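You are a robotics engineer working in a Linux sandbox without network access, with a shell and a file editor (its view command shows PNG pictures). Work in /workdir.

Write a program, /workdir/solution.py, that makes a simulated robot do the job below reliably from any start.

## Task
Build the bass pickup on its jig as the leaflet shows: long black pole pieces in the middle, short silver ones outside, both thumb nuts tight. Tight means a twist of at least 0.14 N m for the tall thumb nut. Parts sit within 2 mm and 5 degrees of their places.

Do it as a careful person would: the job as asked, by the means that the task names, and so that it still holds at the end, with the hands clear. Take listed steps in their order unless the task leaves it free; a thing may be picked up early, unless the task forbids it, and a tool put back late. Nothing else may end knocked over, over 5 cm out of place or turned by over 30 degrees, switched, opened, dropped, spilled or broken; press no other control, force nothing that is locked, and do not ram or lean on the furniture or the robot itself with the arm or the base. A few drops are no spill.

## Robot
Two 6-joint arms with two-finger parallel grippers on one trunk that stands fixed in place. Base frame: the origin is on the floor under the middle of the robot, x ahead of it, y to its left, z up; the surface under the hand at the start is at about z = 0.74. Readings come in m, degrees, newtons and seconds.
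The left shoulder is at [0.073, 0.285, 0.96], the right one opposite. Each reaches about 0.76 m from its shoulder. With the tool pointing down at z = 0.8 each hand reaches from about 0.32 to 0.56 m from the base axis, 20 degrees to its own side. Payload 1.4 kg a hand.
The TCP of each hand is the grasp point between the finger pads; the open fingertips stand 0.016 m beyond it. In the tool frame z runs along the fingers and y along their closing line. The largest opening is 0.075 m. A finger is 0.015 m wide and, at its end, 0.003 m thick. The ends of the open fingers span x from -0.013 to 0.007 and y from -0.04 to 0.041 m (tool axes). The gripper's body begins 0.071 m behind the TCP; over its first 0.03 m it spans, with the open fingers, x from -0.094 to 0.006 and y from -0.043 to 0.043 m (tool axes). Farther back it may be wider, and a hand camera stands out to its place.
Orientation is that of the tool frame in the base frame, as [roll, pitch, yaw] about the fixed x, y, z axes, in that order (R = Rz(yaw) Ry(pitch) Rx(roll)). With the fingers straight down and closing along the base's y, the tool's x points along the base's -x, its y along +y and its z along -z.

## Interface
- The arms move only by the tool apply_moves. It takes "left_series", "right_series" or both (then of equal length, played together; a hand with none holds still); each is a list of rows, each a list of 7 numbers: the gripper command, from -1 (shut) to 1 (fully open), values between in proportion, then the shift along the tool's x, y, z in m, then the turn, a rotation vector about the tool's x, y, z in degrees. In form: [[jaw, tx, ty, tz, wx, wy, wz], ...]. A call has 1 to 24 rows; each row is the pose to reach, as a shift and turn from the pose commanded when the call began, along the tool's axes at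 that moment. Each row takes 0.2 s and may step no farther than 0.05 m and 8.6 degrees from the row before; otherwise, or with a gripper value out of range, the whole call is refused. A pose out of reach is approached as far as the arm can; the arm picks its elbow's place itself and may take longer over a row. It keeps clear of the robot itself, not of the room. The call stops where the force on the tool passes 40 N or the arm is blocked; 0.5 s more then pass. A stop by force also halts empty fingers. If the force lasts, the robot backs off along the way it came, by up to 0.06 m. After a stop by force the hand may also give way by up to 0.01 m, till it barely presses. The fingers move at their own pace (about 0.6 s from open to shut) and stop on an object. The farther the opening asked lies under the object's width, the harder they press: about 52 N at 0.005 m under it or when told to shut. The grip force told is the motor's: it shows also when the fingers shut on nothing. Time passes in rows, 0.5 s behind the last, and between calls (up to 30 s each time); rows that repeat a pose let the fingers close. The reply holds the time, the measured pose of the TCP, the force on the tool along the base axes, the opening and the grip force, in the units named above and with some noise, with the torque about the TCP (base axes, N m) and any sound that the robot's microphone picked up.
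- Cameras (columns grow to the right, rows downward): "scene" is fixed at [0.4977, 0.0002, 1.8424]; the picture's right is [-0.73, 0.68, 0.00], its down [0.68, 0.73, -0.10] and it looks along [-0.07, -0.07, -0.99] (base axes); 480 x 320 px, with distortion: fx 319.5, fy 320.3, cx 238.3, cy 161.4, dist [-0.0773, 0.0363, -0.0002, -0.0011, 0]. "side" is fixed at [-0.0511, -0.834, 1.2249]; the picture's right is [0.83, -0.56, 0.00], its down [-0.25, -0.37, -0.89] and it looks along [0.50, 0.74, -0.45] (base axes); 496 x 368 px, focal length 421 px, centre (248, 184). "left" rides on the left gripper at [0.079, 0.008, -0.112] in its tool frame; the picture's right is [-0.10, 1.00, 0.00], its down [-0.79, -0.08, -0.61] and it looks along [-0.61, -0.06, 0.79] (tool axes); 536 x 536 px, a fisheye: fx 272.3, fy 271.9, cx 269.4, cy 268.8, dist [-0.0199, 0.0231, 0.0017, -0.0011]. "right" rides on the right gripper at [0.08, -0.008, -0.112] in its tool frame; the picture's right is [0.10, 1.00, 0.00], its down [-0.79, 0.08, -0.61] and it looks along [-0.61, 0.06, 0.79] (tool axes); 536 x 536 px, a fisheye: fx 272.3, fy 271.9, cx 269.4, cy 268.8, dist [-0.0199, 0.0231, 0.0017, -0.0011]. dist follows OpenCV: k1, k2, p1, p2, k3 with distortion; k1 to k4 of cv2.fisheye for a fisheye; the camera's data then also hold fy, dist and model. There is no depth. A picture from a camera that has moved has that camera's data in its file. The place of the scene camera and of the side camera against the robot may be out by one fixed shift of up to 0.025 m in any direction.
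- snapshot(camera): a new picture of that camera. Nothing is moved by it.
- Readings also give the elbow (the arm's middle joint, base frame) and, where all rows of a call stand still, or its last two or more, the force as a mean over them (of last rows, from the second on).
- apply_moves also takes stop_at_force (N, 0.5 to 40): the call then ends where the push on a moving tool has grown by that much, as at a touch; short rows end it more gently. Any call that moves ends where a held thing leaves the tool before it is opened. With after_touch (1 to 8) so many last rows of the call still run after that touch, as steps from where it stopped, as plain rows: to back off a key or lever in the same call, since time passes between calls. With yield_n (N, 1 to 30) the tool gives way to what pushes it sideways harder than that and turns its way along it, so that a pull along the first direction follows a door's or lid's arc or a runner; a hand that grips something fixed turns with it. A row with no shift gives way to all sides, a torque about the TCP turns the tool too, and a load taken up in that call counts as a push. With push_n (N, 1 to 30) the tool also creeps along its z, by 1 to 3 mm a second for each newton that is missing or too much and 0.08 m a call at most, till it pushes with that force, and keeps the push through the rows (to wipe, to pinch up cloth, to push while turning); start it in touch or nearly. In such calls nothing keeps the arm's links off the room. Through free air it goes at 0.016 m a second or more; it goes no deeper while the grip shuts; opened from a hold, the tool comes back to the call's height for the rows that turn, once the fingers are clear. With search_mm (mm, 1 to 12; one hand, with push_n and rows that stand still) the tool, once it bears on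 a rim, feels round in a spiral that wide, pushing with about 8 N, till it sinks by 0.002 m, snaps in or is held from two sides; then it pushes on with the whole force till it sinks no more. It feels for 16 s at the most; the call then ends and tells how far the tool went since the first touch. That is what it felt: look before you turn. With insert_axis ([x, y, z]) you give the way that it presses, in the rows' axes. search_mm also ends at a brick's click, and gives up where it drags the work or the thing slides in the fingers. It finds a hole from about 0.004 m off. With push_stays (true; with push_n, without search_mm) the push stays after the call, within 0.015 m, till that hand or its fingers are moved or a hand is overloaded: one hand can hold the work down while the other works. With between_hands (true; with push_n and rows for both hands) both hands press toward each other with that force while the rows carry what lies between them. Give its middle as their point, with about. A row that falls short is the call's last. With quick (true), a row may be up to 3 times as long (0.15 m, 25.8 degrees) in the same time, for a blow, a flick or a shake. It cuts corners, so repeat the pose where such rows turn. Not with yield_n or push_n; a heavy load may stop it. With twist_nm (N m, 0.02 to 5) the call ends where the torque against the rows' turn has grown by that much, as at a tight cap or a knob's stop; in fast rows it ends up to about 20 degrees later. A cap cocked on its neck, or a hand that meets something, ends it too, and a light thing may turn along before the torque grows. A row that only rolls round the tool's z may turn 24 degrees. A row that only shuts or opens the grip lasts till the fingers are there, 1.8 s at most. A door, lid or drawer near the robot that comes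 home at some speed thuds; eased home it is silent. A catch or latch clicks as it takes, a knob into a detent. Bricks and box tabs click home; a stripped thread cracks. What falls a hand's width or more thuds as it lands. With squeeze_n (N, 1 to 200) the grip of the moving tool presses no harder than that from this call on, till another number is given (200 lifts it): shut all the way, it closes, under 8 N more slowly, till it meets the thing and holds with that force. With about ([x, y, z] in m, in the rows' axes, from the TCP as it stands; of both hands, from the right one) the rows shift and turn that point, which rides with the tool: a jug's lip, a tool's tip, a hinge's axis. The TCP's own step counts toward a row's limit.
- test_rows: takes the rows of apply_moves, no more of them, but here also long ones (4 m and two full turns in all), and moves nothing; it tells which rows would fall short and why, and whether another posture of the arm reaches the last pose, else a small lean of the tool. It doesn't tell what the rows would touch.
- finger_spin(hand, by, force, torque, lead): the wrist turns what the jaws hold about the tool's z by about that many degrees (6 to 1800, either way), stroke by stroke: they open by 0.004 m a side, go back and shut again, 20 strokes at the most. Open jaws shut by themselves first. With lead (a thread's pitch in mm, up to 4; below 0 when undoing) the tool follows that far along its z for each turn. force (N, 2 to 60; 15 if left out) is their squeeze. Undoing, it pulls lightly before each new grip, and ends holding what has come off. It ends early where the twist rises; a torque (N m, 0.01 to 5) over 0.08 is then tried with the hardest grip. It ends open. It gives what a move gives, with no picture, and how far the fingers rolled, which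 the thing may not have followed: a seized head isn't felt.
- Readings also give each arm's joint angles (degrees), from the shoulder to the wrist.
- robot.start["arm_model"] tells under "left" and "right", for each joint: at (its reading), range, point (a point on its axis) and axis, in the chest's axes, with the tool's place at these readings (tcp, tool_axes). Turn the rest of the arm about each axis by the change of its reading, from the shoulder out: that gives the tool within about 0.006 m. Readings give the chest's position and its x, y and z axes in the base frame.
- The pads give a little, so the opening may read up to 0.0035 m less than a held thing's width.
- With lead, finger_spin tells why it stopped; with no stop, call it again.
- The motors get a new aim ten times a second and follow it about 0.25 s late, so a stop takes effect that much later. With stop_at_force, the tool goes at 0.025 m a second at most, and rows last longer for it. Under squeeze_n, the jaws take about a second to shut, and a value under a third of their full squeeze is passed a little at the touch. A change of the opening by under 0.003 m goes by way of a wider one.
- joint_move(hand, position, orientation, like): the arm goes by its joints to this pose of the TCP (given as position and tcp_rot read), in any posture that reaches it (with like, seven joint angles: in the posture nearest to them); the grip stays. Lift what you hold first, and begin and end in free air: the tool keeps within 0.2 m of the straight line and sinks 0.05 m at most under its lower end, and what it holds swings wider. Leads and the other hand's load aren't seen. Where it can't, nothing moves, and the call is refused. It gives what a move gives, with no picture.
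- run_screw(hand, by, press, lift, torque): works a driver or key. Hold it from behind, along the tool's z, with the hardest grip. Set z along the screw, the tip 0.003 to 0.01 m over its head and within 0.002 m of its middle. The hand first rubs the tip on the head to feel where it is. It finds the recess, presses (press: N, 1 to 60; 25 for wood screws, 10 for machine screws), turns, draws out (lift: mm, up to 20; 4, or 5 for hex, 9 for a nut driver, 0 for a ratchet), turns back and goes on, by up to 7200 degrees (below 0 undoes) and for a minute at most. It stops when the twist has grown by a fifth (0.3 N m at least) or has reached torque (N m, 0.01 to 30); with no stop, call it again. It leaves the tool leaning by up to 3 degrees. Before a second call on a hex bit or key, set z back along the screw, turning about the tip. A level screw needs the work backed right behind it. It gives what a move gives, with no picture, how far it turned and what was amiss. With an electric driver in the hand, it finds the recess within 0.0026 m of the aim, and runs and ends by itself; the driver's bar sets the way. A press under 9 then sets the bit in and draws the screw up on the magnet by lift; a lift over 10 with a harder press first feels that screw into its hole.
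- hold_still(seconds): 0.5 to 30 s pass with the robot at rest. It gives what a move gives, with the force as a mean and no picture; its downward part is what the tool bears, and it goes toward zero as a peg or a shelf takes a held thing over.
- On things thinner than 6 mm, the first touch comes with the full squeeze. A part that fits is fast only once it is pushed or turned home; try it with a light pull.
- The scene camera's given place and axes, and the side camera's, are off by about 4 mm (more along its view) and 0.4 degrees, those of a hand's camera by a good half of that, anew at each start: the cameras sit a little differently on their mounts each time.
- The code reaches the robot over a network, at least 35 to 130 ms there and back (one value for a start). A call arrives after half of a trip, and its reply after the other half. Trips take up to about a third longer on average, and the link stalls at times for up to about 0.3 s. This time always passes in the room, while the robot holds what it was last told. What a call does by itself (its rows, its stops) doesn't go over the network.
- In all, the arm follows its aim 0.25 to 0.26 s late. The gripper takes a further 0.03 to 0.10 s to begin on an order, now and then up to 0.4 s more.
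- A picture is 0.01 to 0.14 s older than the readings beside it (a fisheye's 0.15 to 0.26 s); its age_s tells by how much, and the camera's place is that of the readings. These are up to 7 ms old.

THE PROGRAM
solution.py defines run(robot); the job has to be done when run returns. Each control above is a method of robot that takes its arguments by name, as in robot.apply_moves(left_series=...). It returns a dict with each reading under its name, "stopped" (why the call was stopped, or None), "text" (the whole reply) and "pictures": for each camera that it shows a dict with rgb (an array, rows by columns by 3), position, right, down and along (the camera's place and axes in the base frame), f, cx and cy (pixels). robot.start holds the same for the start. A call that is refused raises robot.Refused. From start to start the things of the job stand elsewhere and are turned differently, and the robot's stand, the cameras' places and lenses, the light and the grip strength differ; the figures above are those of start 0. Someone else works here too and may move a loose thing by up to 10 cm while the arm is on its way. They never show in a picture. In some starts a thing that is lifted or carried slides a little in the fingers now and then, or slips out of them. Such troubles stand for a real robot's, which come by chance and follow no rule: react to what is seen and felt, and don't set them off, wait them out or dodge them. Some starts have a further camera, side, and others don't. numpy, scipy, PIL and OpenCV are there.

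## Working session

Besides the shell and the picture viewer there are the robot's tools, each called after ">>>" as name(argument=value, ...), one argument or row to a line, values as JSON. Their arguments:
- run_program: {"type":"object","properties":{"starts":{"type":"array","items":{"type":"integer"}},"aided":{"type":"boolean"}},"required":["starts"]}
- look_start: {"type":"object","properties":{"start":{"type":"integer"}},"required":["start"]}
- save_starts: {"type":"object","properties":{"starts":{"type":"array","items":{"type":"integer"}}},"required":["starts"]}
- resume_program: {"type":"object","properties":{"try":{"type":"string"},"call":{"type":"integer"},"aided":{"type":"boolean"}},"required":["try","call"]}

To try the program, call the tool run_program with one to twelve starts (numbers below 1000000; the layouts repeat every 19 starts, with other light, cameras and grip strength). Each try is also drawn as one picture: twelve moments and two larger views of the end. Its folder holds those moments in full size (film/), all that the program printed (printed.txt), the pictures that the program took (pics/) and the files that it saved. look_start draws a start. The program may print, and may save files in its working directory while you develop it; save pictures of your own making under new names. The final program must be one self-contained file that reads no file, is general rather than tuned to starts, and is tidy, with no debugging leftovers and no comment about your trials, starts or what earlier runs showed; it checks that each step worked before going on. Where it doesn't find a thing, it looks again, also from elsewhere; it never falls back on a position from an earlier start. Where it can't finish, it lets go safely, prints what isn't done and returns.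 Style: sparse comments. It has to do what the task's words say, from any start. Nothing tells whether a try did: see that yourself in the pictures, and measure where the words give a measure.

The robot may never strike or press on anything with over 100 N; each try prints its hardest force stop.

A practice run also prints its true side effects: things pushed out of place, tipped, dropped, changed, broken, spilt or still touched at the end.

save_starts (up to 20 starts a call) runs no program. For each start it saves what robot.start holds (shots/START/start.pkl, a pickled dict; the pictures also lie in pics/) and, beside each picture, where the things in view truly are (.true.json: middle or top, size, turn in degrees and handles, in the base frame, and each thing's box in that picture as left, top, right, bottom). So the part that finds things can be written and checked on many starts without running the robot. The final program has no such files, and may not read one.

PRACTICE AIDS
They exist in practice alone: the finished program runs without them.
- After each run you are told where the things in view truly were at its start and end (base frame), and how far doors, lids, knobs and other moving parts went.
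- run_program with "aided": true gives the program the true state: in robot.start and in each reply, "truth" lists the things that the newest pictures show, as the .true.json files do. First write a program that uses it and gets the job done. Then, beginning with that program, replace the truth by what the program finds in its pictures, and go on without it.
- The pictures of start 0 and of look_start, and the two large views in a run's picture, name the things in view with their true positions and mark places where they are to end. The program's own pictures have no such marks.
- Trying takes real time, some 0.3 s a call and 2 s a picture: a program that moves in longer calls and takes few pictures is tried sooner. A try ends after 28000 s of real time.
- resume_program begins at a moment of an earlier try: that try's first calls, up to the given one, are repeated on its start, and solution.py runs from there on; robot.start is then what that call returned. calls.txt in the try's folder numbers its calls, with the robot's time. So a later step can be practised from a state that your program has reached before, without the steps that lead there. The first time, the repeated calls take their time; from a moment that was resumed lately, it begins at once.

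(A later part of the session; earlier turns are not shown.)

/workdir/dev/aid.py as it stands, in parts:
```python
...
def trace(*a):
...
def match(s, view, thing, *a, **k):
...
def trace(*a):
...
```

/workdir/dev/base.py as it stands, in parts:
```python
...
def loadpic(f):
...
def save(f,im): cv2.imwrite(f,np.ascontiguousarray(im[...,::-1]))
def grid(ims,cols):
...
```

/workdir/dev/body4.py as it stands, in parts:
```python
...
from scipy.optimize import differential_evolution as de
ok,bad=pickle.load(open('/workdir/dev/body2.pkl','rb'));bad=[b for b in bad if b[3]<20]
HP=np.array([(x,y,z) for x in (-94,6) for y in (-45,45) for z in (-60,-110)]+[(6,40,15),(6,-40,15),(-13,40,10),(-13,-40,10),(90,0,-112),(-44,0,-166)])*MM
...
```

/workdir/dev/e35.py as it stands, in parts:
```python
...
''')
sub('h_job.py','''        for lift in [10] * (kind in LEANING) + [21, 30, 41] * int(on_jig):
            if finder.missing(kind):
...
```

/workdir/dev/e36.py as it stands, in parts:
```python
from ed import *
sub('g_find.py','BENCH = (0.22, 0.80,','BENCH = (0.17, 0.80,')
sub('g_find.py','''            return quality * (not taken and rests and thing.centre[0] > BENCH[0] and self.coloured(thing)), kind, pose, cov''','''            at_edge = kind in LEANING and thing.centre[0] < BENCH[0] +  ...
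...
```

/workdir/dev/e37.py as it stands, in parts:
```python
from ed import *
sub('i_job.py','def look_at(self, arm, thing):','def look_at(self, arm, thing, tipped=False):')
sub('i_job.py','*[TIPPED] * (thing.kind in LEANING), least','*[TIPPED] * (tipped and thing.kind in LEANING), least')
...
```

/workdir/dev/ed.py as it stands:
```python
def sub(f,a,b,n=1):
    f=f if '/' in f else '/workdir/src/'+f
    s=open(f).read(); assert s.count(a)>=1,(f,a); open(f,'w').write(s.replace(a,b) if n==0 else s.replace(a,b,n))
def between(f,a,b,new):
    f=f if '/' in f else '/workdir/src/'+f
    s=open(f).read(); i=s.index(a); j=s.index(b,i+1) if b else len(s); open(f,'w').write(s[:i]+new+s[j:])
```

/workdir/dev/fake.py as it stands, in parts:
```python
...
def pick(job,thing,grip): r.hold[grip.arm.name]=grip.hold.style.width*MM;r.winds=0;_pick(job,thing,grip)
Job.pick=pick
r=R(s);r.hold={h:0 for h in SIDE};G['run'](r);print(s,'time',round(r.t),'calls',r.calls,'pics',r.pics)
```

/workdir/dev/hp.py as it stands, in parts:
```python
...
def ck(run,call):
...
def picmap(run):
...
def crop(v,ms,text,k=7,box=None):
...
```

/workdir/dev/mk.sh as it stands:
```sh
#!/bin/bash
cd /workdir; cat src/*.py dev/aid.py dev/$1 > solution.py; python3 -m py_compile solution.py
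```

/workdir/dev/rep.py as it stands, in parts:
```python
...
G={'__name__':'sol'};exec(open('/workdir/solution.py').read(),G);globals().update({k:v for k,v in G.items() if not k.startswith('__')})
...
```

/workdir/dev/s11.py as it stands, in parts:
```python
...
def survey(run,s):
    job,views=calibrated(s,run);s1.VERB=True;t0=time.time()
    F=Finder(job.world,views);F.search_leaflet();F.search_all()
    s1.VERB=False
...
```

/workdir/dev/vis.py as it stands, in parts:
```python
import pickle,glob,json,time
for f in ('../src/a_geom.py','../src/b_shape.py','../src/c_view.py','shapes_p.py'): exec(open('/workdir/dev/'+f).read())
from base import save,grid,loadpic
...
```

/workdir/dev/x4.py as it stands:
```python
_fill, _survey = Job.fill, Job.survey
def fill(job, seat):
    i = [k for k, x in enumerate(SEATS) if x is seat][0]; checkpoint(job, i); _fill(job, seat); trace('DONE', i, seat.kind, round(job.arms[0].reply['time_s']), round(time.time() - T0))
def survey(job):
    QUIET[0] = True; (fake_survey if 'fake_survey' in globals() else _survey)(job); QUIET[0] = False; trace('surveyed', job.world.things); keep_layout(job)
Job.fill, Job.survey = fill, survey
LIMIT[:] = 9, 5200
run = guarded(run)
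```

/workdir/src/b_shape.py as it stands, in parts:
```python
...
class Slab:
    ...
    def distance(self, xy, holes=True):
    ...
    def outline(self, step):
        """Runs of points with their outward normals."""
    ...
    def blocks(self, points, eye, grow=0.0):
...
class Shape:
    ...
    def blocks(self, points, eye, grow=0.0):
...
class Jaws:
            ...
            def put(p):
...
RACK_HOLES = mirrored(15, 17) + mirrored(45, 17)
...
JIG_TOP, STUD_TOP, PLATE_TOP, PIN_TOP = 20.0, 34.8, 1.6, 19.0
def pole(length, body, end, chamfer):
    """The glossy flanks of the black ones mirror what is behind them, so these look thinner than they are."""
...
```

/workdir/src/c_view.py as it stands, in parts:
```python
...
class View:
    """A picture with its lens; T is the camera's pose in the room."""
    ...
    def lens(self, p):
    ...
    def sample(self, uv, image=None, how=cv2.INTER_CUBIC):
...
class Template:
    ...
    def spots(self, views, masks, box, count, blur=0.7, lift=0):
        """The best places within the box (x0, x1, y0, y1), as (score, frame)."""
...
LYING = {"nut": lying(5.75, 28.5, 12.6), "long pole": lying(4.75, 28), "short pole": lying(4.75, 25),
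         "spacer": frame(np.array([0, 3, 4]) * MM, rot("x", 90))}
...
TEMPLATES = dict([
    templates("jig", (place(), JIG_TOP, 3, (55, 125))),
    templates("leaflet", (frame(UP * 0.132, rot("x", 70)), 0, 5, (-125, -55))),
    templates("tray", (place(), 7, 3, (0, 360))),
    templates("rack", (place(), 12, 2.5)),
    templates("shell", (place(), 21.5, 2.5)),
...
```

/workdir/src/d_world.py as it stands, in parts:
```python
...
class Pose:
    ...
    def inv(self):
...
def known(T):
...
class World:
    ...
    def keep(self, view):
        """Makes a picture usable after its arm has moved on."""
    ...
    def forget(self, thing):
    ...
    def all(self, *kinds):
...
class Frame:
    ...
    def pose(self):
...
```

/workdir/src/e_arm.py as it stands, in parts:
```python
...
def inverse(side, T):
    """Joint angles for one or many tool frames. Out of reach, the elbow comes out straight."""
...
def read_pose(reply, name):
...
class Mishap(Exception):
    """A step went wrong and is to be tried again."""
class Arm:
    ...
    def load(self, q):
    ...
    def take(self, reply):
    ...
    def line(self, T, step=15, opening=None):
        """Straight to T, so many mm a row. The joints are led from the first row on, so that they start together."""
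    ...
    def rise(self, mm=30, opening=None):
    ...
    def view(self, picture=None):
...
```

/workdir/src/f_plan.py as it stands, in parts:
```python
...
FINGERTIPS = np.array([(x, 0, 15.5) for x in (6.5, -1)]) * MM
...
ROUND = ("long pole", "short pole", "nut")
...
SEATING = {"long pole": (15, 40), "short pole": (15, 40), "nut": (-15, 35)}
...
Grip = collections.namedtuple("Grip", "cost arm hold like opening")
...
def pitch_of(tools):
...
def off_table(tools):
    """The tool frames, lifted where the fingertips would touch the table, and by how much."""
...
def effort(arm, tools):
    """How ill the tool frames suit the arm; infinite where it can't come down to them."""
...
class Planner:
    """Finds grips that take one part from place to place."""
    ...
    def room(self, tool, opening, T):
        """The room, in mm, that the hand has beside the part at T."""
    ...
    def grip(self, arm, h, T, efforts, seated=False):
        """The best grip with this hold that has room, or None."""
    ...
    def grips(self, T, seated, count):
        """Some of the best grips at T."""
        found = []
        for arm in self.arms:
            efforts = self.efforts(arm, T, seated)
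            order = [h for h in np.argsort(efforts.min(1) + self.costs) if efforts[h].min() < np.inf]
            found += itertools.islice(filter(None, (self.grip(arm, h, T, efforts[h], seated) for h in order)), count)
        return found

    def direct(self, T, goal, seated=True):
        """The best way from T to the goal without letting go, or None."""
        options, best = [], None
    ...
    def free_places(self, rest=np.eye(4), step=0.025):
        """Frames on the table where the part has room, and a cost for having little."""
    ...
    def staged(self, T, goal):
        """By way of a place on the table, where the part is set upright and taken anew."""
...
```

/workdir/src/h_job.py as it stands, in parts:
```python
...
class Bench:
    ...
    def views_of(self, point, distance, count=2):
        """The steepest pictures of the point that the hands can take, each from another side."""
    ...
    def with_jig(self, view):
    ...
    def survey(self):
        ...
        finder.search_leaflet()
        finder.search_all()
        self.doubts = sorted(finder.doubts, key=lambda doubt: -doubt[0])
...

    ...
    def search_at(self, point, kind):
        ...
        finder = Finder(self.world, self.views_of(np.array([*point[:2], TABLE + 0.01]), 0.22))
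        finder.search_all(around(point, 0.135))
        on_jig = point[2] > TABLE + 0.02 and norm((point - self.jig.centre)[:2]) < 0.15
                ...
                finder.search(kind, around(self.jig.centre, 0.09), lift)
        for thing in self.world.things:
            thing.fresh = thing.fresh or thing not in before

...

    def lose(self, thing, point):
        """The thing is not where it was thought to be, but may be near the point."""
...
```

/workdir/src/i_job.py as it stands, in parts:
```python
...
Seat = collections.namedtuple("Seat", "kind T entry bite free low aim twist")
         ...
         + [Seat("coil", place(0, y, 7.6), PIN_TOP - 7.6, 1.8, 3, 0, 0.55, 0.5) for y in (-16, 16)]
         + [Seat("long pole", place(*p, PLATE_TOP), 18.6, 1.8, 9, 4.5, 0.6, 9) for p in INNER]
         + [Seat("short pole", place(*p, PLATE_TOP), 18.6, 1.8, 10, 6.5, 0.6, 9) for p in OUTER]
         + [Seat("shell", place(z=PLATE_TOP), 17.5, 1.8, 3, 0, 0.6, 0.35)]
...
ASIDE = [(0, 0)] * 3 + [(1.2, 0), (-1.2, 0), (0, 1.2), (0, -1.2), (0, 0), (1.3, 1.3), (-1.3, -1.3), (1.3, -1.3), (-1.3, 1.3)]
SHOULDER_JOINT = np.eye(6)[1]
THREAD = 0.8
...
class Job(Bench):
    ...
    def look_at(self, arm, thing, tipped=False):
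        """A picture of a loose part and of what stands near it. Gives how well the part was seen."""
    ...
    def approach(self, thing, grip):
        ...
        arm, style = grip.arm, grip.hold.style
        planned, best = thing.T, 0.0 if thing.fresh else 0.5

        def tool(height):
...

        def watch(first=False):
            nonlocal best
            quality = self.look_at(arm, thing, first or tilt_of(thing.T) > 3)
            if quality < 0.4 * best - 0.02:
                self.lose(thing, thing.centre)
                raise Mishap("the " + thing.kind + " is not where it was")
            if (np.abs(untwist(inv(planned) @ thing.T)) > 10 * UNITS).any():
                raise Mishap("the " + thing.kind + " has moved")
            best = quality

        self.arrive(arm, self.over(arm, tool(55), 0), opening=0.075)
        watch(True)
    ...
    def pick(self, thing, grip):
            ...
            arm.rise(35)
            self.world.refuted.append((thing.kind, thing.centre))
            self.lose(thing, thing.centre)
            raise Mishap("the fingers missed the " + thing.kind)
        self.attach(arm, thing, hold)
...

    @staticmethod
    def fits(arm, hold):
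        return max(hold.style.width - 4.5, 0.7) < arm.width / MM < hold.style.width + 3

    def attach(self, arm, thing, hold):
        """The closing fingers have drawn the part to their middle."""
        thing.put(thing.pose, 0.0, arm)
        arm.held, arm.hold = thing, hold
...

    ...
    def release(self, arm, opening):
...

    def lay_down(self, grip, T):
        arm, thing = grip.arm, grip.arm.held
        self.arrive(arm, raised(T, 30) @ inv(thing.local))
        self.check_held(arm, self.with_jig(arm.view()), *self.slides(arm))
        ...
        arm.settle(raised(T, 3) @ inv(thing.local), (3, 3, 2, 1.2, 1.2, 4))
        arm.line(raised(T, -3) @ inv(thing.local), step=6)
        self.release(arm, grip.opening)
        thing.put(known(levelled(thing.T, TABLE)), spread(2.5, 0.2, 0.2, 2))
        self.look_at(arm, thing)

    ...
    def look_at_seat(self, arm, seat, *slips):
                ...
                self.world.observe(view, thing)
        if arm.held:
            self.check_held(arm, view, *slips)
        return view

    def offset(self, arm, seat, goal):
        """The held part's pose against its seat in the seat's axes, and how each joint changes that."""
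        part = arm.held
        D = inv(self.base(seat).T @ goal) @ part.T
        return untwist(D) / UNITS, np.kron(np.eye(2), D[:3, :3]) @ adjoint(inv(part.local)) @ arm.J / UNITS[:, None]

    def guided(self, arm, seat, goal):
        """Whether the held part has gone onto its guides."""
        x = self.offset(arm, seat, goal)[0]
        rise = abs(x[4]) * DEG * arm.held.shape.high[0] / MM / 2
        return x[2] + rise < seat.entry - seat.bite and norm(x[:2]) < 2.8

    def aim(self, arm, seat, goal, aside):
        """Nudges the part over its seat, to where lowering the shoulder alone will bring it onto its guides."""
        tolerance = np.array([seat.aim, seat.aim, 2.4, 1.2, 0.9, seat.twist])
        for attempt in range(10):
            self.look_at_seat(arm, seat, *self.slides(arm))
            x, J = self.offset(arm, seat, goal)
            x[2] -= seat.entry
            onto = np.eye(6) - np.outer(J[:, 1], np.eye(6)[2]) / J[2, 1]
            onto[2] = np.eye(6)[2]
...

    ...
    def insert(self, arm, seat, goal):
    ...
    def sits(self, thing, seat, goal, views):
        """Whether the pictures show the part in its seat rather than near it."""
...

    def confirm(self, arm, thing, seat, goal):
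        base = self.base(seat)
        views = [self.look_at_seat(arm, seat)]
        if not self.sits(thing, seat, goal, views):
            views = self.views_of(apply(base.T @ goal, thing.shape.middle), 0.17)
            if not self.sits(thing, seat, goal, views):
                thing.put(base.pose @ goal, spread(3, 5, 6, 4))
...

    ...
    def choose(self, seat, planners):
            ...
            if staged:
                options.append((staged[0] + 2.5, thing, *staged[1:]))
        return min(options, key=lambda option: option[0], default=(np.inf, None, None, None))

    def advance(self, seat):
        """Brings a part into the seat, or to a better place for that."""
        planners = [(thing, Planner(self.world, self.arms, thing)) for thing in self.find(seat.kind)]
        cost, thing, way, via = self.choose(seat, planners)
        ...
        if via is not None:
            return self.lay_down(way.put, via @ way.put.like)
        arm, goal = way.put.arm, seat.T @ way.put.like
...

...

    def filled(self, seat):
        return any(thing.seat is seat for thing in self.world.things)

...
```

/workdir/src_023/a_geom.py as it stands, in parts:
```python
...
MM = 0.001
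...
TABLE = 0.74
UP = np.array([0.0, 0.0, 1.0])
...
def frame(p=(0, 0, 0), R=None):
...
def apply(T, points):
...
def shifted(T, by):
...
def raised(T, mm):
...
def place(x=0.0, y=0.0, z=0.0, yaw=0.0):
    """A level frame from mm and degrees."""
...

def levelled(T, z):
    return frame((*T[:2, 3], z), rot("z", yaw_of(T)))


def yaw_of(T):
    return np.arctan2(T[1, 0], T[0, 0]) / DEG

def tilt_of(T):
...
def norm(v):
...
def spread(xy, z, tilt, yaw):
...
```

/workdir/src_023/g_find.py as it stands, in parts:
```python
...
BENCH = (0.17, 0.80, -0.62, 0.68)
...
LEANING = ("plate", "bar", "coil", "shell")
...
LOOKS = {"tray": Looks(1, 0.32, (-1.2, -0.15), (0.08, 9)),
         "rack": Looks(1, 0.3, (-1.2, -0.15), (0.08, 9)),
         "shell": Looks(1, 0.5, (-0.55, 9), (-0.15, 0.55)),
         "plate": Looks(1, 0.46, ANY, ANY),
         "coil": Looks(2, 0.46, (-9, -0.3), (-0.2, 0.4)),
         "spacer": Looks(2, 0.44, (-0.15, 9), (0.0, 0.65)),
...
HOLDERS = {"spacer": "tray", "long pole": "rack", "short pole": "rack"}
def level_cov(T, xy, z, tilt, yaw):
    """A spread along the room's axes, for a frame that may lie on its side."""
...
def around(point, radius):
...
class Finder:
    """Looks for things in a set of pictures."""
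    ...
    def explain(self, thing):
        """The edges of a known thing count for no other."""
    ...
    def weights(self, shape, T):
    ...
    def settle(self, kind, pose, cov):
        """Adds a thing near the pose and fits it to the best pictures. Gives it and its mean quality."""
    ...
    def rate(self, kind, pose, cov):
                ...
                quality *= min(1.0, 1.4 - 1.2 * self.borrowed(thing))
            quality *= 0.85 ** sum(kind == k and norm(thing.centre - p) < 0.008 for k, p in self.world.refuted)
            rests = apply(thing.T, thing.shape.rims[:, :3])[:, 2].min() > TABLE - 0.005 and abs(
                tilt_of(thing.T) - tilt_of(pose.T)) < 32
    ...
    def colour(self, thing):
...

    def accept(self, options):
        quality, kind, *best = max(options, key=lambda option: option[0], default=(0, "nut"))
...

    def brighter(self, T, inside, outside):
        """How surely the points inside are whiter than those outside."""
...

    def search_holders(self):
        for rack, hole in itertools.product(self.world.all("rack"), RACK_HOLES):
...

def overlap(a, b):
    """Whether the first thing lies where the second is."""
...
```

```bash
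cd /workdir/dev; cat > /tmp/e5.py <<'EOF'
import sys; sys.path.insert(0,'/workdir/dev')
from ed import *
between('g_find.py','    def accept(self','    def brighter(self','''    def accept(self, options, margin=0.0):
        quality, kind, *best = max(options, key=lambda option: option[0], default=(0, "nut"))
        if quality > LOOKS[kind].least + margin:
            thing, _ = self.settle(kind, *best)
            self.explain(thing)
            for holder in self.world.all(HOLDERS.get(kind)):
                if holder.shape.slabs[0].distance(apply(inv(holder.T), thing.centre)[:2], holes=False) < 0:
                    thing.put(thing.pose, 0.0, holder)
            trace("  found", thing, quality, *self.colour(thing))
            return thing

    def accept_best(self, kind, options):
        least = LOOKS[kind].least
        while self.missing(kind) and self.accept(options):
            options = [self.rate(*option[1:]) if option[0] > least else option for option in options if self.missing(kind)]
        self.doubts += [(quality, kind, pose.T[:3, 3]) for quality, _, pose, _ in options if quality > 0.2]

    def missing(self, kind):
        return LOOKS[kind].count - len(self.world.all(kind))

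    def options(self, kind, box, lift=0):
        """Rated places in the box for things that rest on the table, or about so many mm over it."""
        box, options = common(box, BENCH), []
        for template in TEMPLATES[kind] if box else ():
            for _, T in template.spots(self.views, self.masks, box, self.missing(kind) + (2 if lift else 3), lift=lift):
                free = level_cov(T, 3, 1, 2, 4) if kind in ROUND else level_cov(T, 5, 5, 12, 5)
                options.append(self.rate(kind, known(T), free if lift else level_cov(T, 3, 0.2, 0.2, 3)))
                if kind in LEANING and options[-1][0] < 0.6 and not lift:
                    leaning = self.rate(kind, known(raised(T, 7)), spread(6, 7, 12, 5))
                    options[-1] = leaning if leaning[0] > options[-1][0] + 0.06 else options[-1]
                if sum(option[0] > LOOKS[kind].least + 0.15 for option in options) >= self.missing(kind):
                    return options
        return options

    def ledges(self, box):
        """Where in the box, and how many mm over the table, a part may have come to rest on something."""
        found = {}
        for thing in self.world.all("tray", "rack", "jig", "bar", "coil", "shell"):
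            corners = apply(thing.T, thing.shape.rims[:, :3])
            low, high = corners.min(0), corners.max(0)
            lift = round((thing.T[2, 3] - TABLE + thing.shape.slabs[0].z1) / MM)
            area = common(box, (low[0], high[0], low[1], high[1]))
            if area:
                found[lift, thing] = area
        return [(area, lift) for (lift, _), area in found.items()]

''')
between('g_find.py','    def search_holders(self)','def overlap(','''    def in_holders(self, kind):
        """Takes the parts that clearly are in their holder. Gives the less clear ones."""
        places = {"rack": [(place(*hole, 5), spread(0.5, 0.2, 1, 0.1)) for hole in RACK_HOLES],
                  "tray": [(place(x, 63.6, 14), spread(1.5, 0.3, 0.5, 2)) for x in (32.5, -32.5)]}
        unclear = []
        for holder in self.world.all(HOLDERS.get(kind)):
            for T, cov in places[holder.kind]:
                options = [self.rate(k, holder.pose @ T, cov) for k in HOLDERS if HOLDERS[k] == holder.kind and self.missing(k)]
                if options and not self.accept(options, 0.15):
                    unclear.append(max(options, key=lambda option: option[0]))
        return [option for option in unclear if option[1] == kind]

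    def search(self, box=BENCH, closely=False):
        for kind in LOOKS:
            options = self.in_holders(kind) if self.missing(kind) else []
            for area, lift in [(box, 0)] + self.ledges(box) * (closely and kind not in ("tray", "rack")):
                if self.missing(kind):
                    options += self.options(kind, area, lift)
            self.accept_best(kind, options)
        for kind in LEANING:
            if self.missing(kind):
                self.accept_best(kind, self.options(kind, box, 12))


def common(a, b):
    """What two boxes have in common, or None."""
    box = max(a[0], b[0]), min(a[1], b[1]), max(a[2], b[2]), min(a[3], b[3])
    return box if box[0] < box[1] and box[2] < box[3] else None


''')
between('g_find.py','''        found = {}
        for thing in self.world.all("tray"''','    def brighter(self','''        found = []
        for thing in self.world.all("tray", "rack", "jig", "bar", "coil", "shell"):
            corners = apply(thing.T, thing.shape.rims[:, :3])
            low, high = corners.min(0), corners.max(0)
            lift = (thing.T[2, 3] - TABLE + thing.shape.slabs[0].z1) / MM
            found.append((common(box, (low[0], high[0], low[1], high[1])), lift))
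        return [ledge for ledge in found if ledge[0]]

''')
sub('h_job.py','finder.search_all()','finder.search()')
between('h_job.py','        finder.search_all(around(point, 0.135))','        for thing in self.world.things:\n            thing.fresh','        finder.search(around(point, 0.135), closely=True)\n')
sub('/workdir/dev/s11.py','F.search_all()','F.search()')
EOF
python3 /tmp/e5.py; ./mk.sh x4.py; cat > rv.py <<'EOF'
# rebuild views of a run offline
from hp import *
def views(run,calls,at=None):
    job=ck(run,at or calls[0]);pm=picmap(run);V=[]
    for c in calls:
        pic=loadpic(pm[c]);arm=[a for a in job.arms if a.name in pm[c].split('/')[-1]][0]
        p0=loadpic('/workdir/runs/%s/pics/000_%s.png'%(run,arm.name)) if os.path.exists('/workdir/runs/%s/pics/000_%s.png'%(run,arm.name)) else None
        R=np.array([[.1*arm.side,1,0],[-.79,.08*arm.side,-.61],[-.61,.06*arm.side,.79]]).T
        st=pickle.load(open('/workdir/shots/%d/start.pkl'%(int(run.split('start')[1])%19),'rb'));M=inv(read_pose(st,arm.name))@View(st['pictures'][arm.name]).T
        T=View(pic).T@inv(M);q=inverse(arm.side,T)
        arm.take({arm.name+'_gripper_width':.075,arm.name+'_joint angles':np.insert(q,2,0),arm.name+'_position':T[:3,3],arm.name+'_tcp_rot':Rotation.from_matrix(T[:3,:3]).as_euler('xyz',degrees=True)})
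        V.append(job.world.keep(job.with_jig(arm.view(pic))))
    return job,V
def verbose():
    r0=Finder.rate
    def rate(s,kind,pose,cov):
        r=r0(s,kind,pose,cov)
        if r[0]>.2: print('   rate',kind,(pose.T[:3,3]*1e3-[0,0,740]).round(),round(tilt_of(pose.T)),round(r[0],2))
        return r
    Finder.rate=rate
G['trace']=lambda *a:print(*a) if 'found' in a[0] else None
if __name__=='__main__':
    run=sys.argv[1];job,V=views(run,list(map(int,sys.argv[2].split(','))));verbose()
    print([t for t in job.world.things if not t.seat]);p=np.array(list(map(float,sys.argv[3].split(','))))*MM
    for t in list(job.world.things):
        if len(sys.argv)>4 and t.kind==sys.argv[4] and not t.seat: job.world.forget(t)
    t0=time.time();Finder(job.world,V).search(around(p,.135),True);print(time.time()-t0)
EOF
grep -E "search_at|found" ../runs/023_start9/dbg.txt | sed -n '1,60p' | awk '$1>300' | cut -c1-120 | head -20;  grep -E "search_at|found" ../runs/023_start10/dbg.txt | awk '$1>780' | cut -c1-120 | head; grep -E "snapshot" ../runs/023_start9/calls.txt | awk '$1>556 && $1<577{printf "%s ",$1}';echo; grep -E "snapshot" ../runs/023_start10/calls.txt | awk '$1>856 && $1<877{printf "%s ",$1}'
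```

```text
 353 search_at [ 0.34 -0.11  0.76] long pole
 358 search_at [ 0.37 -0.07  0.75] long pole
 362   found long pole(379,-80,5.4,80,0.7) 0.52 -0.51693124 0.1876235
 377 search_at [ 0.38 -0.08  0.76] long pole
 381   found long pole(379,-80,5.4,80,0.5) 0.48 -0.48045444 0.17491004
 395 search_at [ 0.38 -0.08  0.76] long pole
 399   found long pole(524,-195,0.1,0,0.0) 0.74 -1.3832022 0.00024437904
 557 search_at [ 0.34 -0.07  0.8 ] short pole
 563   found short pole(336,-58,5.5,80,0.5) 0.46 0.07814815 -0.00864315
 570 search_at [ 0.34 -0.06  0.76] short pole
 576   found short pole(336,-59,5.5,81,0.9) 0.38 0.0556757 0.005612947
 614 search_at [ 0.34 -0.06  0.76] short pole
 618   found short pole(335,-59,5.5,81,1.4) 0.35 0.059173252 0.016247185
 633 search_at [ 0.34 -0.06  0.76] short pole
 638 search_at [ 0.35 -0.05  0.75] short pole
 642 search_at [ 0.34 -0.06  0.76] short pole
 646 search_at [0.29 0.   0.74] short pole
 650   found short pole(162,-85,4.8,-90,90.0) 0.47 -0.30103123 0.084355
 650 search_at [ 0.16 -0.07  0.74] short pole
 654 search_at [ 0.35 -0.05  0.75] short pole
 786 search_at [ 0.44 -0.13  0.85] short pole
 790   found short pole(399,-149,5.2,79,0.3) 0.63 0.30540645 -0.09012724
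 858 search_at [ 0.4  -0.15  0.76] short pole
 863 search_at [ 0.41 -0.2   0.75] short pole
 867 search_at [ 0.4  -0.15  0.76] short pole
 871 search_at [ 0.47 -0.17  0.74] short pole
 875   found short pole(430,-157,4.9,78,0.9) 0.34 -0.5560232 0.11399253
 888 search_at [ 0.43 -0.16  0.76] short pole
 892   found short pole(431,-153,4.9,78,1.8) 0.38 -0.22977878 0.057275463
 906 search_at [ 0.43 -0.15  0.76] short pole
557 559 563 567 569 572 576 
858 861 863 865 867 869 871 873 875 
```

```bash
cd /workdir/dev; python3 rv.py 023_start9 559,563 340,-70 | cut -c1-200; echo; python3 rv.py 023_start10 861,863 400,-150 | cut -c1-200; python3 rv.py 023_start10 873,875 470,-170 | cut -c1-200; python3 ov2.py 9:559,563 10:861,863 -b 170,130,370,330 -z 1.8 -c 4 -n
```

```text
Traceback (most recent call last):
  File "/workdir/dev/rv.py", line 23, in <module>
    run=sys.argv[1];job,V=views(run,list(map(int,sys.argv[2].split(','))));verbose()
                          ~~~~~^^^^^^^^^^^^^^^^^^^^^^^^^^^^^^^^^^^^^^^^^^^
  File "/workdir/dev/rv.py", line 4, in views
    job=ck(run,at or calls[0]);pm=picmap(run);V=[]
  File "/workdir/dev/hp.py", line 7, in ck
    return restore(None,run,c)[0]
           ~~~~~~~^^^^^^^^^^^^
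  File "<string>", line 2269, in restore
TypeError: Hold.__new__() missing 1 required positional argument: 'cost'
Traceback (most recent call last):
  File "/workdir/dev/rv.py", line 23, in <module>
    run=sys.argv[1];job,V=views(run,list(map(int,sys.argv[2].split(','))));verbose()
                          ~~~~~^^^^^^^^^^^^^^^^^^^^^^^^^^^^^^^^^^^^^^^^^^^
  File "/workdir/dev/rv.py", line 4, in views
    job=ck(run,at or calls[0]);pm=picmap(run);V=[]
  File "/workdir/dev/hp.py", line 7, in ck
    return restore(None,run,c)[0]
           ~~~~~~~^^^^^^^^^^^^
  File "<string>", line 2269, in restore
TypeError: Hold.__new__() missing 1 required positional argument: 'cost'
Traceback (most recent call last):
  File "/workdir/dev/rv.py", line 23, in <module>
    run=sys.argv[1];job,V=views(run,list(map(int,sys.argv[2].split(','))));verbose()
                          ~~~~~^^^^^^^^^^^^^^^^^^^^^^^^^^^^^^^^^^^^^^^^^^^
  File "/workdir/dev/rv.py", line 4, in views
    job=ck(run,at or calls[0]);pm=picmap(run);V=[]
  File "/workdir/dev/hp.py", line 7, in ck
    return restore(None,run,c)[0]
           ~~~~~~~^^^^^^^^^^^^
  File "<string>", line 2269, in restore
TypeError: Hold.__new__() missing 1 required positional argument: 'cost'
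```

View /workdir/v/a.png

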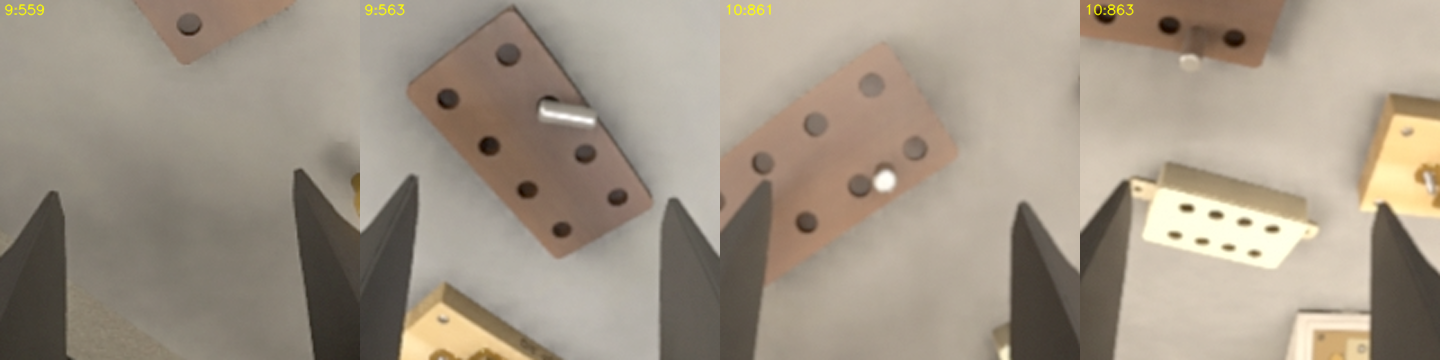

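```bash
cd /workdir/dev; echo 'Hold.__new__.__defaults__ = (0,)' >> aid.py; ./mk.sh x4.py; python3 rv.py 023_start9 559,563 340,-70 | cut -c1-200; echo; python3 rv.py 023_start10 861,863 400,-150 | cut -c1-200; python3 rv.py 023_start10 873,875 470,-170 | cut -c1-200
```

```text
[jig(499,71,-1.2,90,0.2), leaflet(759,96,130.5,-88,68.1), tray(576,262,-0.5,101,0.1), rack(358,-51,0.5,82,0.1), shell(611,-53,0.1,69,0.0), nut(537,-233,0.0,0,0.1), nut(344,-221,-0.1,-0,0.2)]
   rate short pole [339. -64.   5.] 0 0.44
   rate short pole [340. -61.  17.] 90 0.45
  found short pole(340,-60,17.4,126,88.7) 0.4530186879621654 0.078405984 0.013003245
6.661824464797974

[jig(501,19,-0.9,90,0.1), leaflet(767,123,131.3,-88,69.1), tray(583,258,-0.2,96,0.2), rack(405,-197,-0.0,78,0.2), shell(570,-158,0.3,73,0.3), nut(494,-309,0.0,0,0.0), nut(432,-326,-0.1,0,0.1)]
   rate short pole [ 426. -171.   12.] 0 0.42
   rate short pole [518. -26.  40.] 0 0.21
  found short pole(426,-172,12.1,0,0.3) 0.4208469944481208 0.18274459 -0.037245125
9.429288864135742
[jig(501,19,-0.9,90,0.1), leaflet(767,123,131.3,-88,69.1), tray(583,258,-0.2,96,0.2), rack(405,-197,-0.0,78,0.2), shell(570,-158,0.3,73,0.3), nut(494,-309,0.0,0,0.0), nut(432,-326,-0.1,0,0.1)]
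   rate short pole [ 425. -173.   12.] 0 0.47
   rate short pole [ 565. -180.   22.] 0 0.31
   rate short pole [ 558. -136.   27.] 90 0.26
   rate short pole [ 587. -145.   27.] 90 0.26
  found short pole(426,-173,12.8,-1,0.6) 0.4718296518551868 0.39297915 -0.18792824
6.2145750522613525
```

```bash
cd /workdir/dev; cat > /tmp/t.py <<'EOF'
import sys; sys.path.insert(0,'/workdir/dev')
from rv import *
ims=[]
for run,calls,p in (('023_start9',[559,563],(.34,-.07)),('023_start10',[861,863],(.4,-.15)),('023_start10',[873,875],(.47,-.17))):
    job,V=views(run,calls);n=len(job.world.things);F=Finder(job.world,V);F.search(around(p,.135),True)
    t=job.world.things[-1];print(t,F.weights(t.shape,t.T))
    for v in V:
        m=job.world.match(v,t)[2]
        if len(m.outline.p)>12: ims.append(crop(v,[m],'%.2f'%m.quality,5))
save('../v/a.png',grid(ims,6))
EOF
python3 /tmp/t.py
```

```text
  found short pole(340,-60,17.4,126,88.7) 0.4530186879621654 0.078405984 0.013003245
short pole(340,-60,17.4,126,88.7) [1.3444 1.2139]
  found short pole(426,-172,12.0,0,1.0) 0.44895805820113366 0.1893734 -0.036237672
short pole(426,-172,12.0,0,1.0) [1.2758 1.023 ]
  found short pole(426,-174,12.9,-2,0.8) 0.47058360740697885 0.39067537 -0.18687391
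short pole(426,-174,12.9,-2,0.8) [1.2605 1.2613]
```

View /workdir/v/a.png

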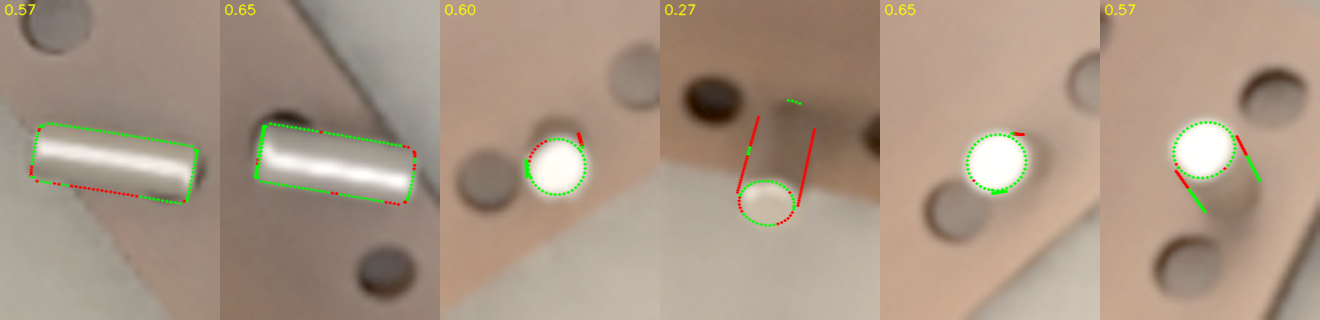

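```bash
cd /workdir/dev; cat > /tmp/e6.py <<'EOF'
import sys; sys.path.insert(0,'/workdir/dev')
from ed import *
sub('g_find.py','''            quality *= 0.85 ** sum(kind == k and norm(thing.centre - p) < 0.008 for k, p in self.world.refuted)
''','''            quality *= 0.8 ** sum(kind == k and norm(thing.centre - p) < 0.008 and abs(thing.T[:3, 2] @ axis) > 0.7
                                  for k, p, axis in self.world.refuted)
''')
between('g_find.py','    def accept(self','            thing, _ = self.settle(kind, *best)','''    def accept(self, options, margin=0.0):
        """Takes the best option, if it is good enough. One in a holder may owe edges to that, and so counts less."""
        options = [option for option in options if option[0] > LOOKS[option[1]].least + margin]
        if options:
            quality, kind, *best = max(options, key=lambda option: option[0] * (0.85 if option[2].H.any() else 1))
''')
sub('g_find.py','def in_holders(self, kind):','def in_holders(self, kind, margin):')
sub('g_find.py','not self.accept(options, 0.15)','not self.accept(options, margin)')
sub('g_find.py','self.in_holders(kind) if','self.in_holders(kind, 0.15 * closely) if')
sub('h_job.py','''    def lose(self, thing, point):''','''    def refute(self, thing):
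        self.world.refuted.append((thing.kind, thing.centre, thing.T[:3, 2]))
        self.lose(thing, thing.centre)

    def lose(self, thing, point):''')
sub('i_job.py','''            self.world.refuted.append((thing.kind, thing.centre))
            self.lose(thing, thing.centre)
''','''            self.refute(thing)
''')
# approach
sub('i_job.py','''        planned, best = thing.T, 0.0 if thing.fresh else 0.5
''','''        planned, seen = thing.T, [0.0 if thing.fresh else 0.5]
''')
sub('i_job.py','''            nonlocal best
            quality = self.look_at(arm, thing, first or tilt_of(thing.T) > 3)
            if quality < 0.4 * best - 0.02:
                self.lose(thing, thing.centre)
                raise''','''            seen.append(self.look_at(arm, thing, first or tilt_of(thing.T) > 3))
            if len(seen) > 3 and max(seen) < 0.22:
                self.refute(thing)
                raise Mishap("there is no " + thing.kind + " where one seemed to be")
            if seen[-1] < 0.4 * seen[-2] - 0.02:
                self.lose(thing, thing.centre)
                raise''')
sub('i_job.py','''            best = quality

''','''
''')
# lay down
sub('i_job.py','''        thing.put(known(levelled(thing.T, TABLE)), spread(2.5, 0.2, 0.2, 2))
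''','''        thing.put(known(frame((*thing.T[:2, 3], T[2, 3]), T[:3, :3])), level_cov(T, 2.5, 0.2, 0.2, 3))
''')
between('a_geom.py','def levelled','def yaw_of','')
between('i_job.py','''            if arm.held:
                planner = Planner(self.world, [arm], arm.held)''','    def filled(self','''            if arm.held:
                self.lay_aside(arm)

    def lay_aside(self, arm):
        """Lays the held part on the table nearby, upright if the grip allows it."""
        planner, G = Planner(self.world, [arm], arm.held), inv(arm.held.local)
        opening = min(arm.width + 0.012, 0.075)
        for rest in [np.eye(4)] + [LYING[kind] for kind in LYING if kind == arm.held.kind]:
            places, cost = planner.free_places(rest)
            places = (places[:, None] @ planner.likes).reshape(-1, 4, 4)
            cost = np.repeat(cost, len(planner.likes)) + effort(arm, places @ G)
            cost += 3 * np.linalg.norm(places[:, :3, 3] - arm.T[:3, 3], axis=1)
            for v in np.argsort(cost)[:40]:
                if cost[v] < np.inf and planner.room(off_table(places[v] @ G)[0], opening / MM, raised(places[v], -99)) > 0:
                    return self.lay_down(Grip(0, arm, arm.hold, None, opening), places[v])
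        below = raised(arm.held.T, (TABLE - apply(arm.held.T, planner.outline)[:, 2].min()) / MM)
        self.lay_down(Grip(0, arm, arm.hold, None, opening), frame((*places[np.argmin(planner.free_places()[1]), :2, 3], below[2, 3]), below[:3, :3]))

''')
EOF
python3 /tmp/e6.py; grep -n "levelled" ../src/*.py
```

```text
(no output)
```

```bash
cd /workdir/dev; cat > /tmp/e7.py <<'EOF'
import sys; sys.path.insert(0,'/workdir/dev')
from ed import *
between('i_job.py','    def lay_aside(self','    def filled(self','''    def lay_aside(self, arm):
        """Lays the held part on the table nearby: upright if the grip allows it, else on its side, else as it hangs."""
        part, opening = arm.held, min(arm.width + 0.012, 0.075)
        planner, hanging = Planner(self.world, [arm], part), frame(R=part.T[:3, :3])
        hanging = shifted(hanging, -UP * apply(hanging, planner.outline)[:, 2].min())
        for rest in (np.eye(4), LYING.get(part.kind, np.eye(4)), hanging):
            places, cost = planner.free_places(rest, 0.035)
            places = (places[:, None] @ planner.likes).reshape(-1, 4, 4)
            tools = places @ inv(part.local)
            cost = np.repeat(cost, len(planner.likes)) + effort(arm, tools) + 3 * np.linalg.norm((tools - arm.T)[:, :3, 3], axis=1)
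            for v in np.argsort(cost)[:200]:
                if cost[v] < np.inf and planner.room(off_table(tools[v])[0], opening / MM, raised(places[v], -99)) > 0:
                    return self.lay_down(arm, places[v], opening)
        raise Mishap("there is no place for the " + part.kind)

''')
sub('i_job.py','''    def lay_down(self, grip, T):
        arm, thing = grip.arm, grip.arm.held
''','''    def lay_down(self, arm, T, opening):
        thing = arm.held
''')
sub('i_job.py','''        arm.line(raised(T, -3) @ inv(thing.local), step=6)
        self.release(arm, grip.opening)''','''        arm.line(raised(T, -3) @ inv(thing.local), step=6)
        self.release(arm, opening)''')
sub('i_job.py','self.lay_down(way.put, via @ way.put.like)','self.lay_down(way.put.arm, via @ way.put.like, way.put.opening)')
sub('i_job.py','''                options.append((staged[0] + 2.5, thing, *staged[1:]))
''','''                options.append((staged[0] + 2.5, thing, *staged[1:]))
        for thing, planner in planners:
            relaid = not options and tilt_of(thing.T) > 45 and thing.kind in LYING and planner.relaid(thing.T, goal)
            if relaid:
                options.append((relaid[0] + 5, thing, *relaid[1:]))
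''')
# pole seats
sub('i_job.py','''Seat("long pole", place(*p, PLATE_TOP), 18.6, 1.8, 9, 4.5, 0.6, 9)''','''Seat("long pole", place(*p, PLATE_TOP), 18.6, 1.8, 9, 4, 0.6, 9)''')
sub('i_job.py','''Seat("short pole", place(*p, PLATE_TOP), 18.6, 1.8, 10, 6.5, 0.6, 9)''','''Seat("short pole", place(*p, PLATE_TOP), 18.6, 1.8, 10, 5.5, 0.6, 9)''')
sub('i_job.py','''            x, J = self.offset(arm, seat, goal)
            x[2] -= seat.entry
''','''            self.check_swing(arm)
            x, J = self.offset(arm, seat, goal)
            x[2] -= seat.entry
''')
sub('i_job.py','''    def aim(self, arm''','''    @staticmethod
    def check_swing(arm):
        low, high = SEATING.get(arm.held.kind, (-90, 90))
        if not low - 8 < pitch_of(inv(arm.held.local)) < high + 10:
            raise Mishap("the " + arm.held.kind + " has swung in the fingers")

    def aim(self, arm''')
sub('i_job.py','''    def confirm(self, arm, thing, seat, goal):
        base = self.base(seat)
        views = [self.look_at_seat(arm, seat)]
        if not self.sits(thing, seat, goal, views):
            views = self.views_of(apply(base.T @ goal, thing.shape.middle), 0.17)
''','''    def plugged(self, view, pole, seat):
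        """Whether the picture shows a pole in its hole; an empty hole shows the coil's copper."""
        camera, plate = inv(view.camera().T), self.base(seat).T
        screens = view.screens + [(t.shape, camera @ t.T) for t in self.world.all("long pole", "short pole") if t.seat and t is not pole]
        colours = []
        for points in (apply(camera @ plate @ seat.T, MOUTH), apply(camera @ plate, COIL_TOPS)):
            for shape, T in screens:
                points = points[~shape.blocks(apply(inv(T), points), inv(T)[:3, 3], 0.8 * MM)]
            if len(points) < 4:
                return True
            colours.append(np.log(np.median(view.sample(view.lens(points)[None])[0], 0).clip(0) + 5))
        trace("plugged", colours[0] - colours[1], (colours[0] - colours[1]) @ [1, 0, -1])
        return (colours[0] - colours[1]) @ [1, 0, -1] < 1.15

    def press_home(self, arm, pole, seat):
        """Presses on the pole's top with the shut fingertips. Gives how many mm higher than its seat they find it."""
        top, R = apply(self.base(seat).T @ seat.T, UP * pole.shape.high[2]), arm.T[:3, :3]
        tip = FINGERTIPS[0] - [1.5 * MM, 0, 0]
        for depth in (6, 14, 24):
            arm.line(raised(frame(top - R @ tip, R), -depth), step=7, opening=0.0)
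            height = (apply(arm.T, FINGERTIPS)[:, 2].min() - top[2]) / MM
            trace("pressed", (apply(arm.T, tip) - top) / MM, height)
            if height < 1.8 or height > 10:
                break
        arm.rise(25)
        return height

    def confirm_pole(self, arm, pole, seat, goal):
        base = self.base(seat)
        pole.put(base.pose @ goal, spread(0.4, 0.2, 0.1, 1), base)
        for attempt in range(2):
            if not self.plugged(self.look_at_seat(arm, seat), pole, seat):
                break
            height = self.press_home(arm, pole, seat)
            if abs(height) < 3:
                pole.seat = seat
                return
            arm.grip(0.03)
        self.lose(pole, pole.centre)
        raise Mishap("the " + seat.kind + " is not in its seat")

    def confirm(self, arm, thing, seat, goal):
        if "pole" in seat.kind:
            return self.confirm_pole(arm, thing, seat, goal)
        base = self.base(seat)
        views = [self.look_at_seat(arm, seat)]
        if not self.sits(thing, seat, goal, views):
            views = self.views_of(apply(base.T @ goal, thing.shape.middle), 0.17)
''')
sub('i_job.py','''SHOULDER_JOINT =''','''MOUTH = np.array([(r * np.cos(a), r * np.sin(a), 18.6) for r in (1.5, 3) for a in np.arange(8) * np.pi / 4]) * MM
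COIL_TOPS = np.array(list(itertools.product((-19, 0, 19), (-22, -10, 10, 22), [20.2]))) * MM
SHOULDER_JOINT =''')
EOF
python3 /tmp/e7.py; ./mk.sh x4.py; time python3 fake.py 3; tail -3 /tmp/fake_start3/dbg.txt; grep -E "MISHAP|way" /tmp/fake_start3/dbg.txt | cut -c1-150
```

```text
trying again: the long pole is not in its seat
trying again: the long pole is not in its seat
trying again: the long pole is not in its seat
trying again: the long pole is not in its seat
giving up: no long pole is to be found
not done: long pole, long pole, long pole, long pole, short pole, short pole, short pole, short pole, shell, nut, nut
3 time 677 calls 356 pics 216
 560 search_at [ 0.47 -0.51  0.74] long pole
 564 search_at [ 0.29 -0.51  0.74] long pole
 572 cpu 125.91 real 139.7
  40 way plate(433,448,0.1,55,0.0) <left w34@39 p5 y0 o48 c0.1> <left w34@39 p5 y0 o48 c1.3> False
  76 way spacer(535,340,13.9,88,0.2) <left w8@0 p20 y0 o22 c0.5> <left w8@0 p20 y180 o22 c0.9> False
 106 way spacer(537,406,14.1,88,0.1) <left w8@0 p25 y0 o22 c0.7> <left w8@0 p25 y180 o22 c1.2> False
 138 way bar(565,538,0.1,53,0.1) <left w21@0 p35 y0 o35 c0.9> <left w21@0 p35 y180 o35 c1.8> False
 173 way coil(415,119,0.2,172,0.0) <left w21@0 p-5 y180 o35 c0.2> <left w21@0 p-5 y0 o35 c2.3> False
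 229 way coil(631,249,-0.1,8,0.1) <left w21@0 p35 y0 o35 c0.9> <left w21@0 p35 y180 o26 c1.5> False
 261 way long pole(456,6,5.4,110,0.3) <left w10@0 p25 y-165 o24 c0.3> <left w10@0 p25 y-105 o24 c0.8> False
 302 MISHAP the long pole is not in its seat
 303 way long pole(434,-34,5.3,110,0.3) <left w10@0 p30 y180 o24 c0.5> <left w10@0 p30 y-135 o24 c0.8> False
 356 MISHAP the long pole is not in its seat
 357 way long pole(476,-50,5.2,110,0.3) <left w10@0 p35 y-150 o24 c0.8> <left w10@0 p35 y-105 o24 c0.9> False
 399 MISHAP the long pole is not in its seat
 400 way long pole(455,-90,5.3,110,0.5) <left w10@0 p30 y-135 o24 c0.9> <left w10@0 p30 y-75 o24 c0.9> False
 435 MISHAP the long pole is not in its seat
real	2m21.001s
user	2m5.525s
sys	0m0.581s
```

```bash
cd /workdir/dev; grep -n "def press_home\|def confirm_pole\|def lay_aside\|def check_swing\|def relaid" ../src/*.py; grep -E "pressed|plugged" /tmp/fake_start3/dbg.txt | head -5; sed -i 's/^Job.pick=pick$/Job.pick=pick;_ph=Job.press_home;Job.press_home=lambda *a:0*_ph(*a)/' fake.py; (python3 fake.py 11 > /tmp/o1.txt 2>&1 &); python3 fake.py 3 > /tmp/o2.txt 2>&1; sleep 20; cat /tmp/o1.txt /tmp/o2.txt; grep -hE "MISHAP|way|rake " /tmp/fake_start11/dbg.txt | cut -c1-150
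```

```text
../src/f_plan.py:211:    def relaid(self, T, goal):
../src/i_job.py:184:    def check_swing(arm):
../src/i_job.py:281:    def press_home(self, arm, pole, seat):
../src/i_job.py:294:    def confirm_pole(self, arm, pole, seat, goal):
../src/i_job.py:464:    def lay_aside(self, arm):
 295 plugged [0. 0. 0.] 0.0
 296 pressed [-0.7  -1.72 -5.85] -6.48
 299 plugged [0. 0. 0.] 0.0
 300 pressed [-0.69 -1.72 -5.85] -6.48
 349 plugged [0. 0. 0.] 0.0
the pickup is built and both nuts are tight
11 time 1304 calls 676 pics 291
the pickup is built and both nuts are tight
3 time 1288 calls 666 pics 283
  39 way plate(531,457,0.1,114,0.2) <left w34@39 p20 y0 o48 c1.0> <left w34@39 p20 y0 o48 c0.7> False
  72 way spacer(592,246,14.0,94,0.3) <left w48@0 p25 y180 o62 c0.6> <left w48@0 p25 y0 o62 c1.1> False
 104 way spacer(596,180,14.1,94,0.6) <left w48@0 p35 y180 o62 c0.8> <left w48@0 p35 y0 o62 c1.7> False
 136 way bar(649,-83,-0.3,91,0.1) <right w69@0 p40 y180 o75 c2.3> <right w69@0 p40 y180 o75 c1.0> (array([ 0.36, -0.02]), np.float64(150.0))
 164 way bar(360,-24,0.0,-30,0.0) <left w21@0 p25 y0 o35 c0.3> <left w21@0 p25 y180 o35 c1.3> False
 195 way coil(397,168,0.3,78,0.1) <left w21@0 p30 y180 o35 c0.5> <left w21@0 p30 y180 o35 c1.4> False
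 236 way coil(571,65,-0.2,68,0.2) <right w21@0 p45 y0 o35 c2.7> <right w21@0 p45 y0 o35 c1.3> (array([0.41, 0.15]), np.float64(59.99999999999999))
 261 way coil(409,151,0.0,60,0.0) <left w21@0 p20 y0 o35 c0.2> <left w21@0 p20 y180 o26 c1.2> False
 311 way long pole(419,5,0.5,-0,0.0) <left w10@0 p25 y15 o24 c0.3> <left w10@0 p25 y-120 o24 c0.8> False
 357 way long pole(393,-172,4.9,85,0.9) <right w10@0 p25 y30 o24 c0.3> <right w10@0 p25 y-60 o24 c0.6> False
 403 way long pole(361,-140,0.1,0,0.1) <left w10@0 p30 y-60 o24 c0.5> <left w10@0 p30 y-135 o24 c0.6> False
 448 way long pole(356,-201,0.0,-0,0.1) <right w10@0 p25 y-15 o24 c0.3> <right w10@0 p25 y-30 o24 c0.8> False
 480 way short pole(359,-171,0.0,-0,0.1) <right w10@0 p25 y60 o24 c0.3> <right w10@0 p25 y-45 o24 c1.0> False
 522 way short pole(364,-107,0.0,-0,0.0) <right w10@0 p20 y135 o24 c0.2> <right w10@0 p20 y-45 o24 c0.7> False
 560 way short pole(396,-142,-0.0,0,0.1) <left w10@0 p30 y-60 o24 c0.7> <left w10@0 p30 y-135 o24 c0.7> False
 610 way short pole(391,-204,0.0,0,0.0) <right w10@0 p30 y0 o24 c0.5> <right w10@0 p30 y-30 o24 c1.0> False
 650 rake shell(601,-234,0.3,105,0.3) right 1.06 [-80.06 -21.9    0.  ] [ 530.32 -260.28] 119.27
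 667 way shell(530,-260,0.3,119,0.3) <right w59@0 p30 y180 o73 c0.5> <right w59@0 p30 y0 o73 c1.4> False
 700 way nut(443,-271,-0.1,0,0.1) <right w20@0 p25 y90 o34 c0.3> <right w20@0 p25 y-15 o34 c0.6> False
 819 way nut(421,-339,-0.0,-0,0.1) <right w20@0 p35 y-90 o34 c0.7> <right w20@0 p35 y0 o34 c2.6> False
```

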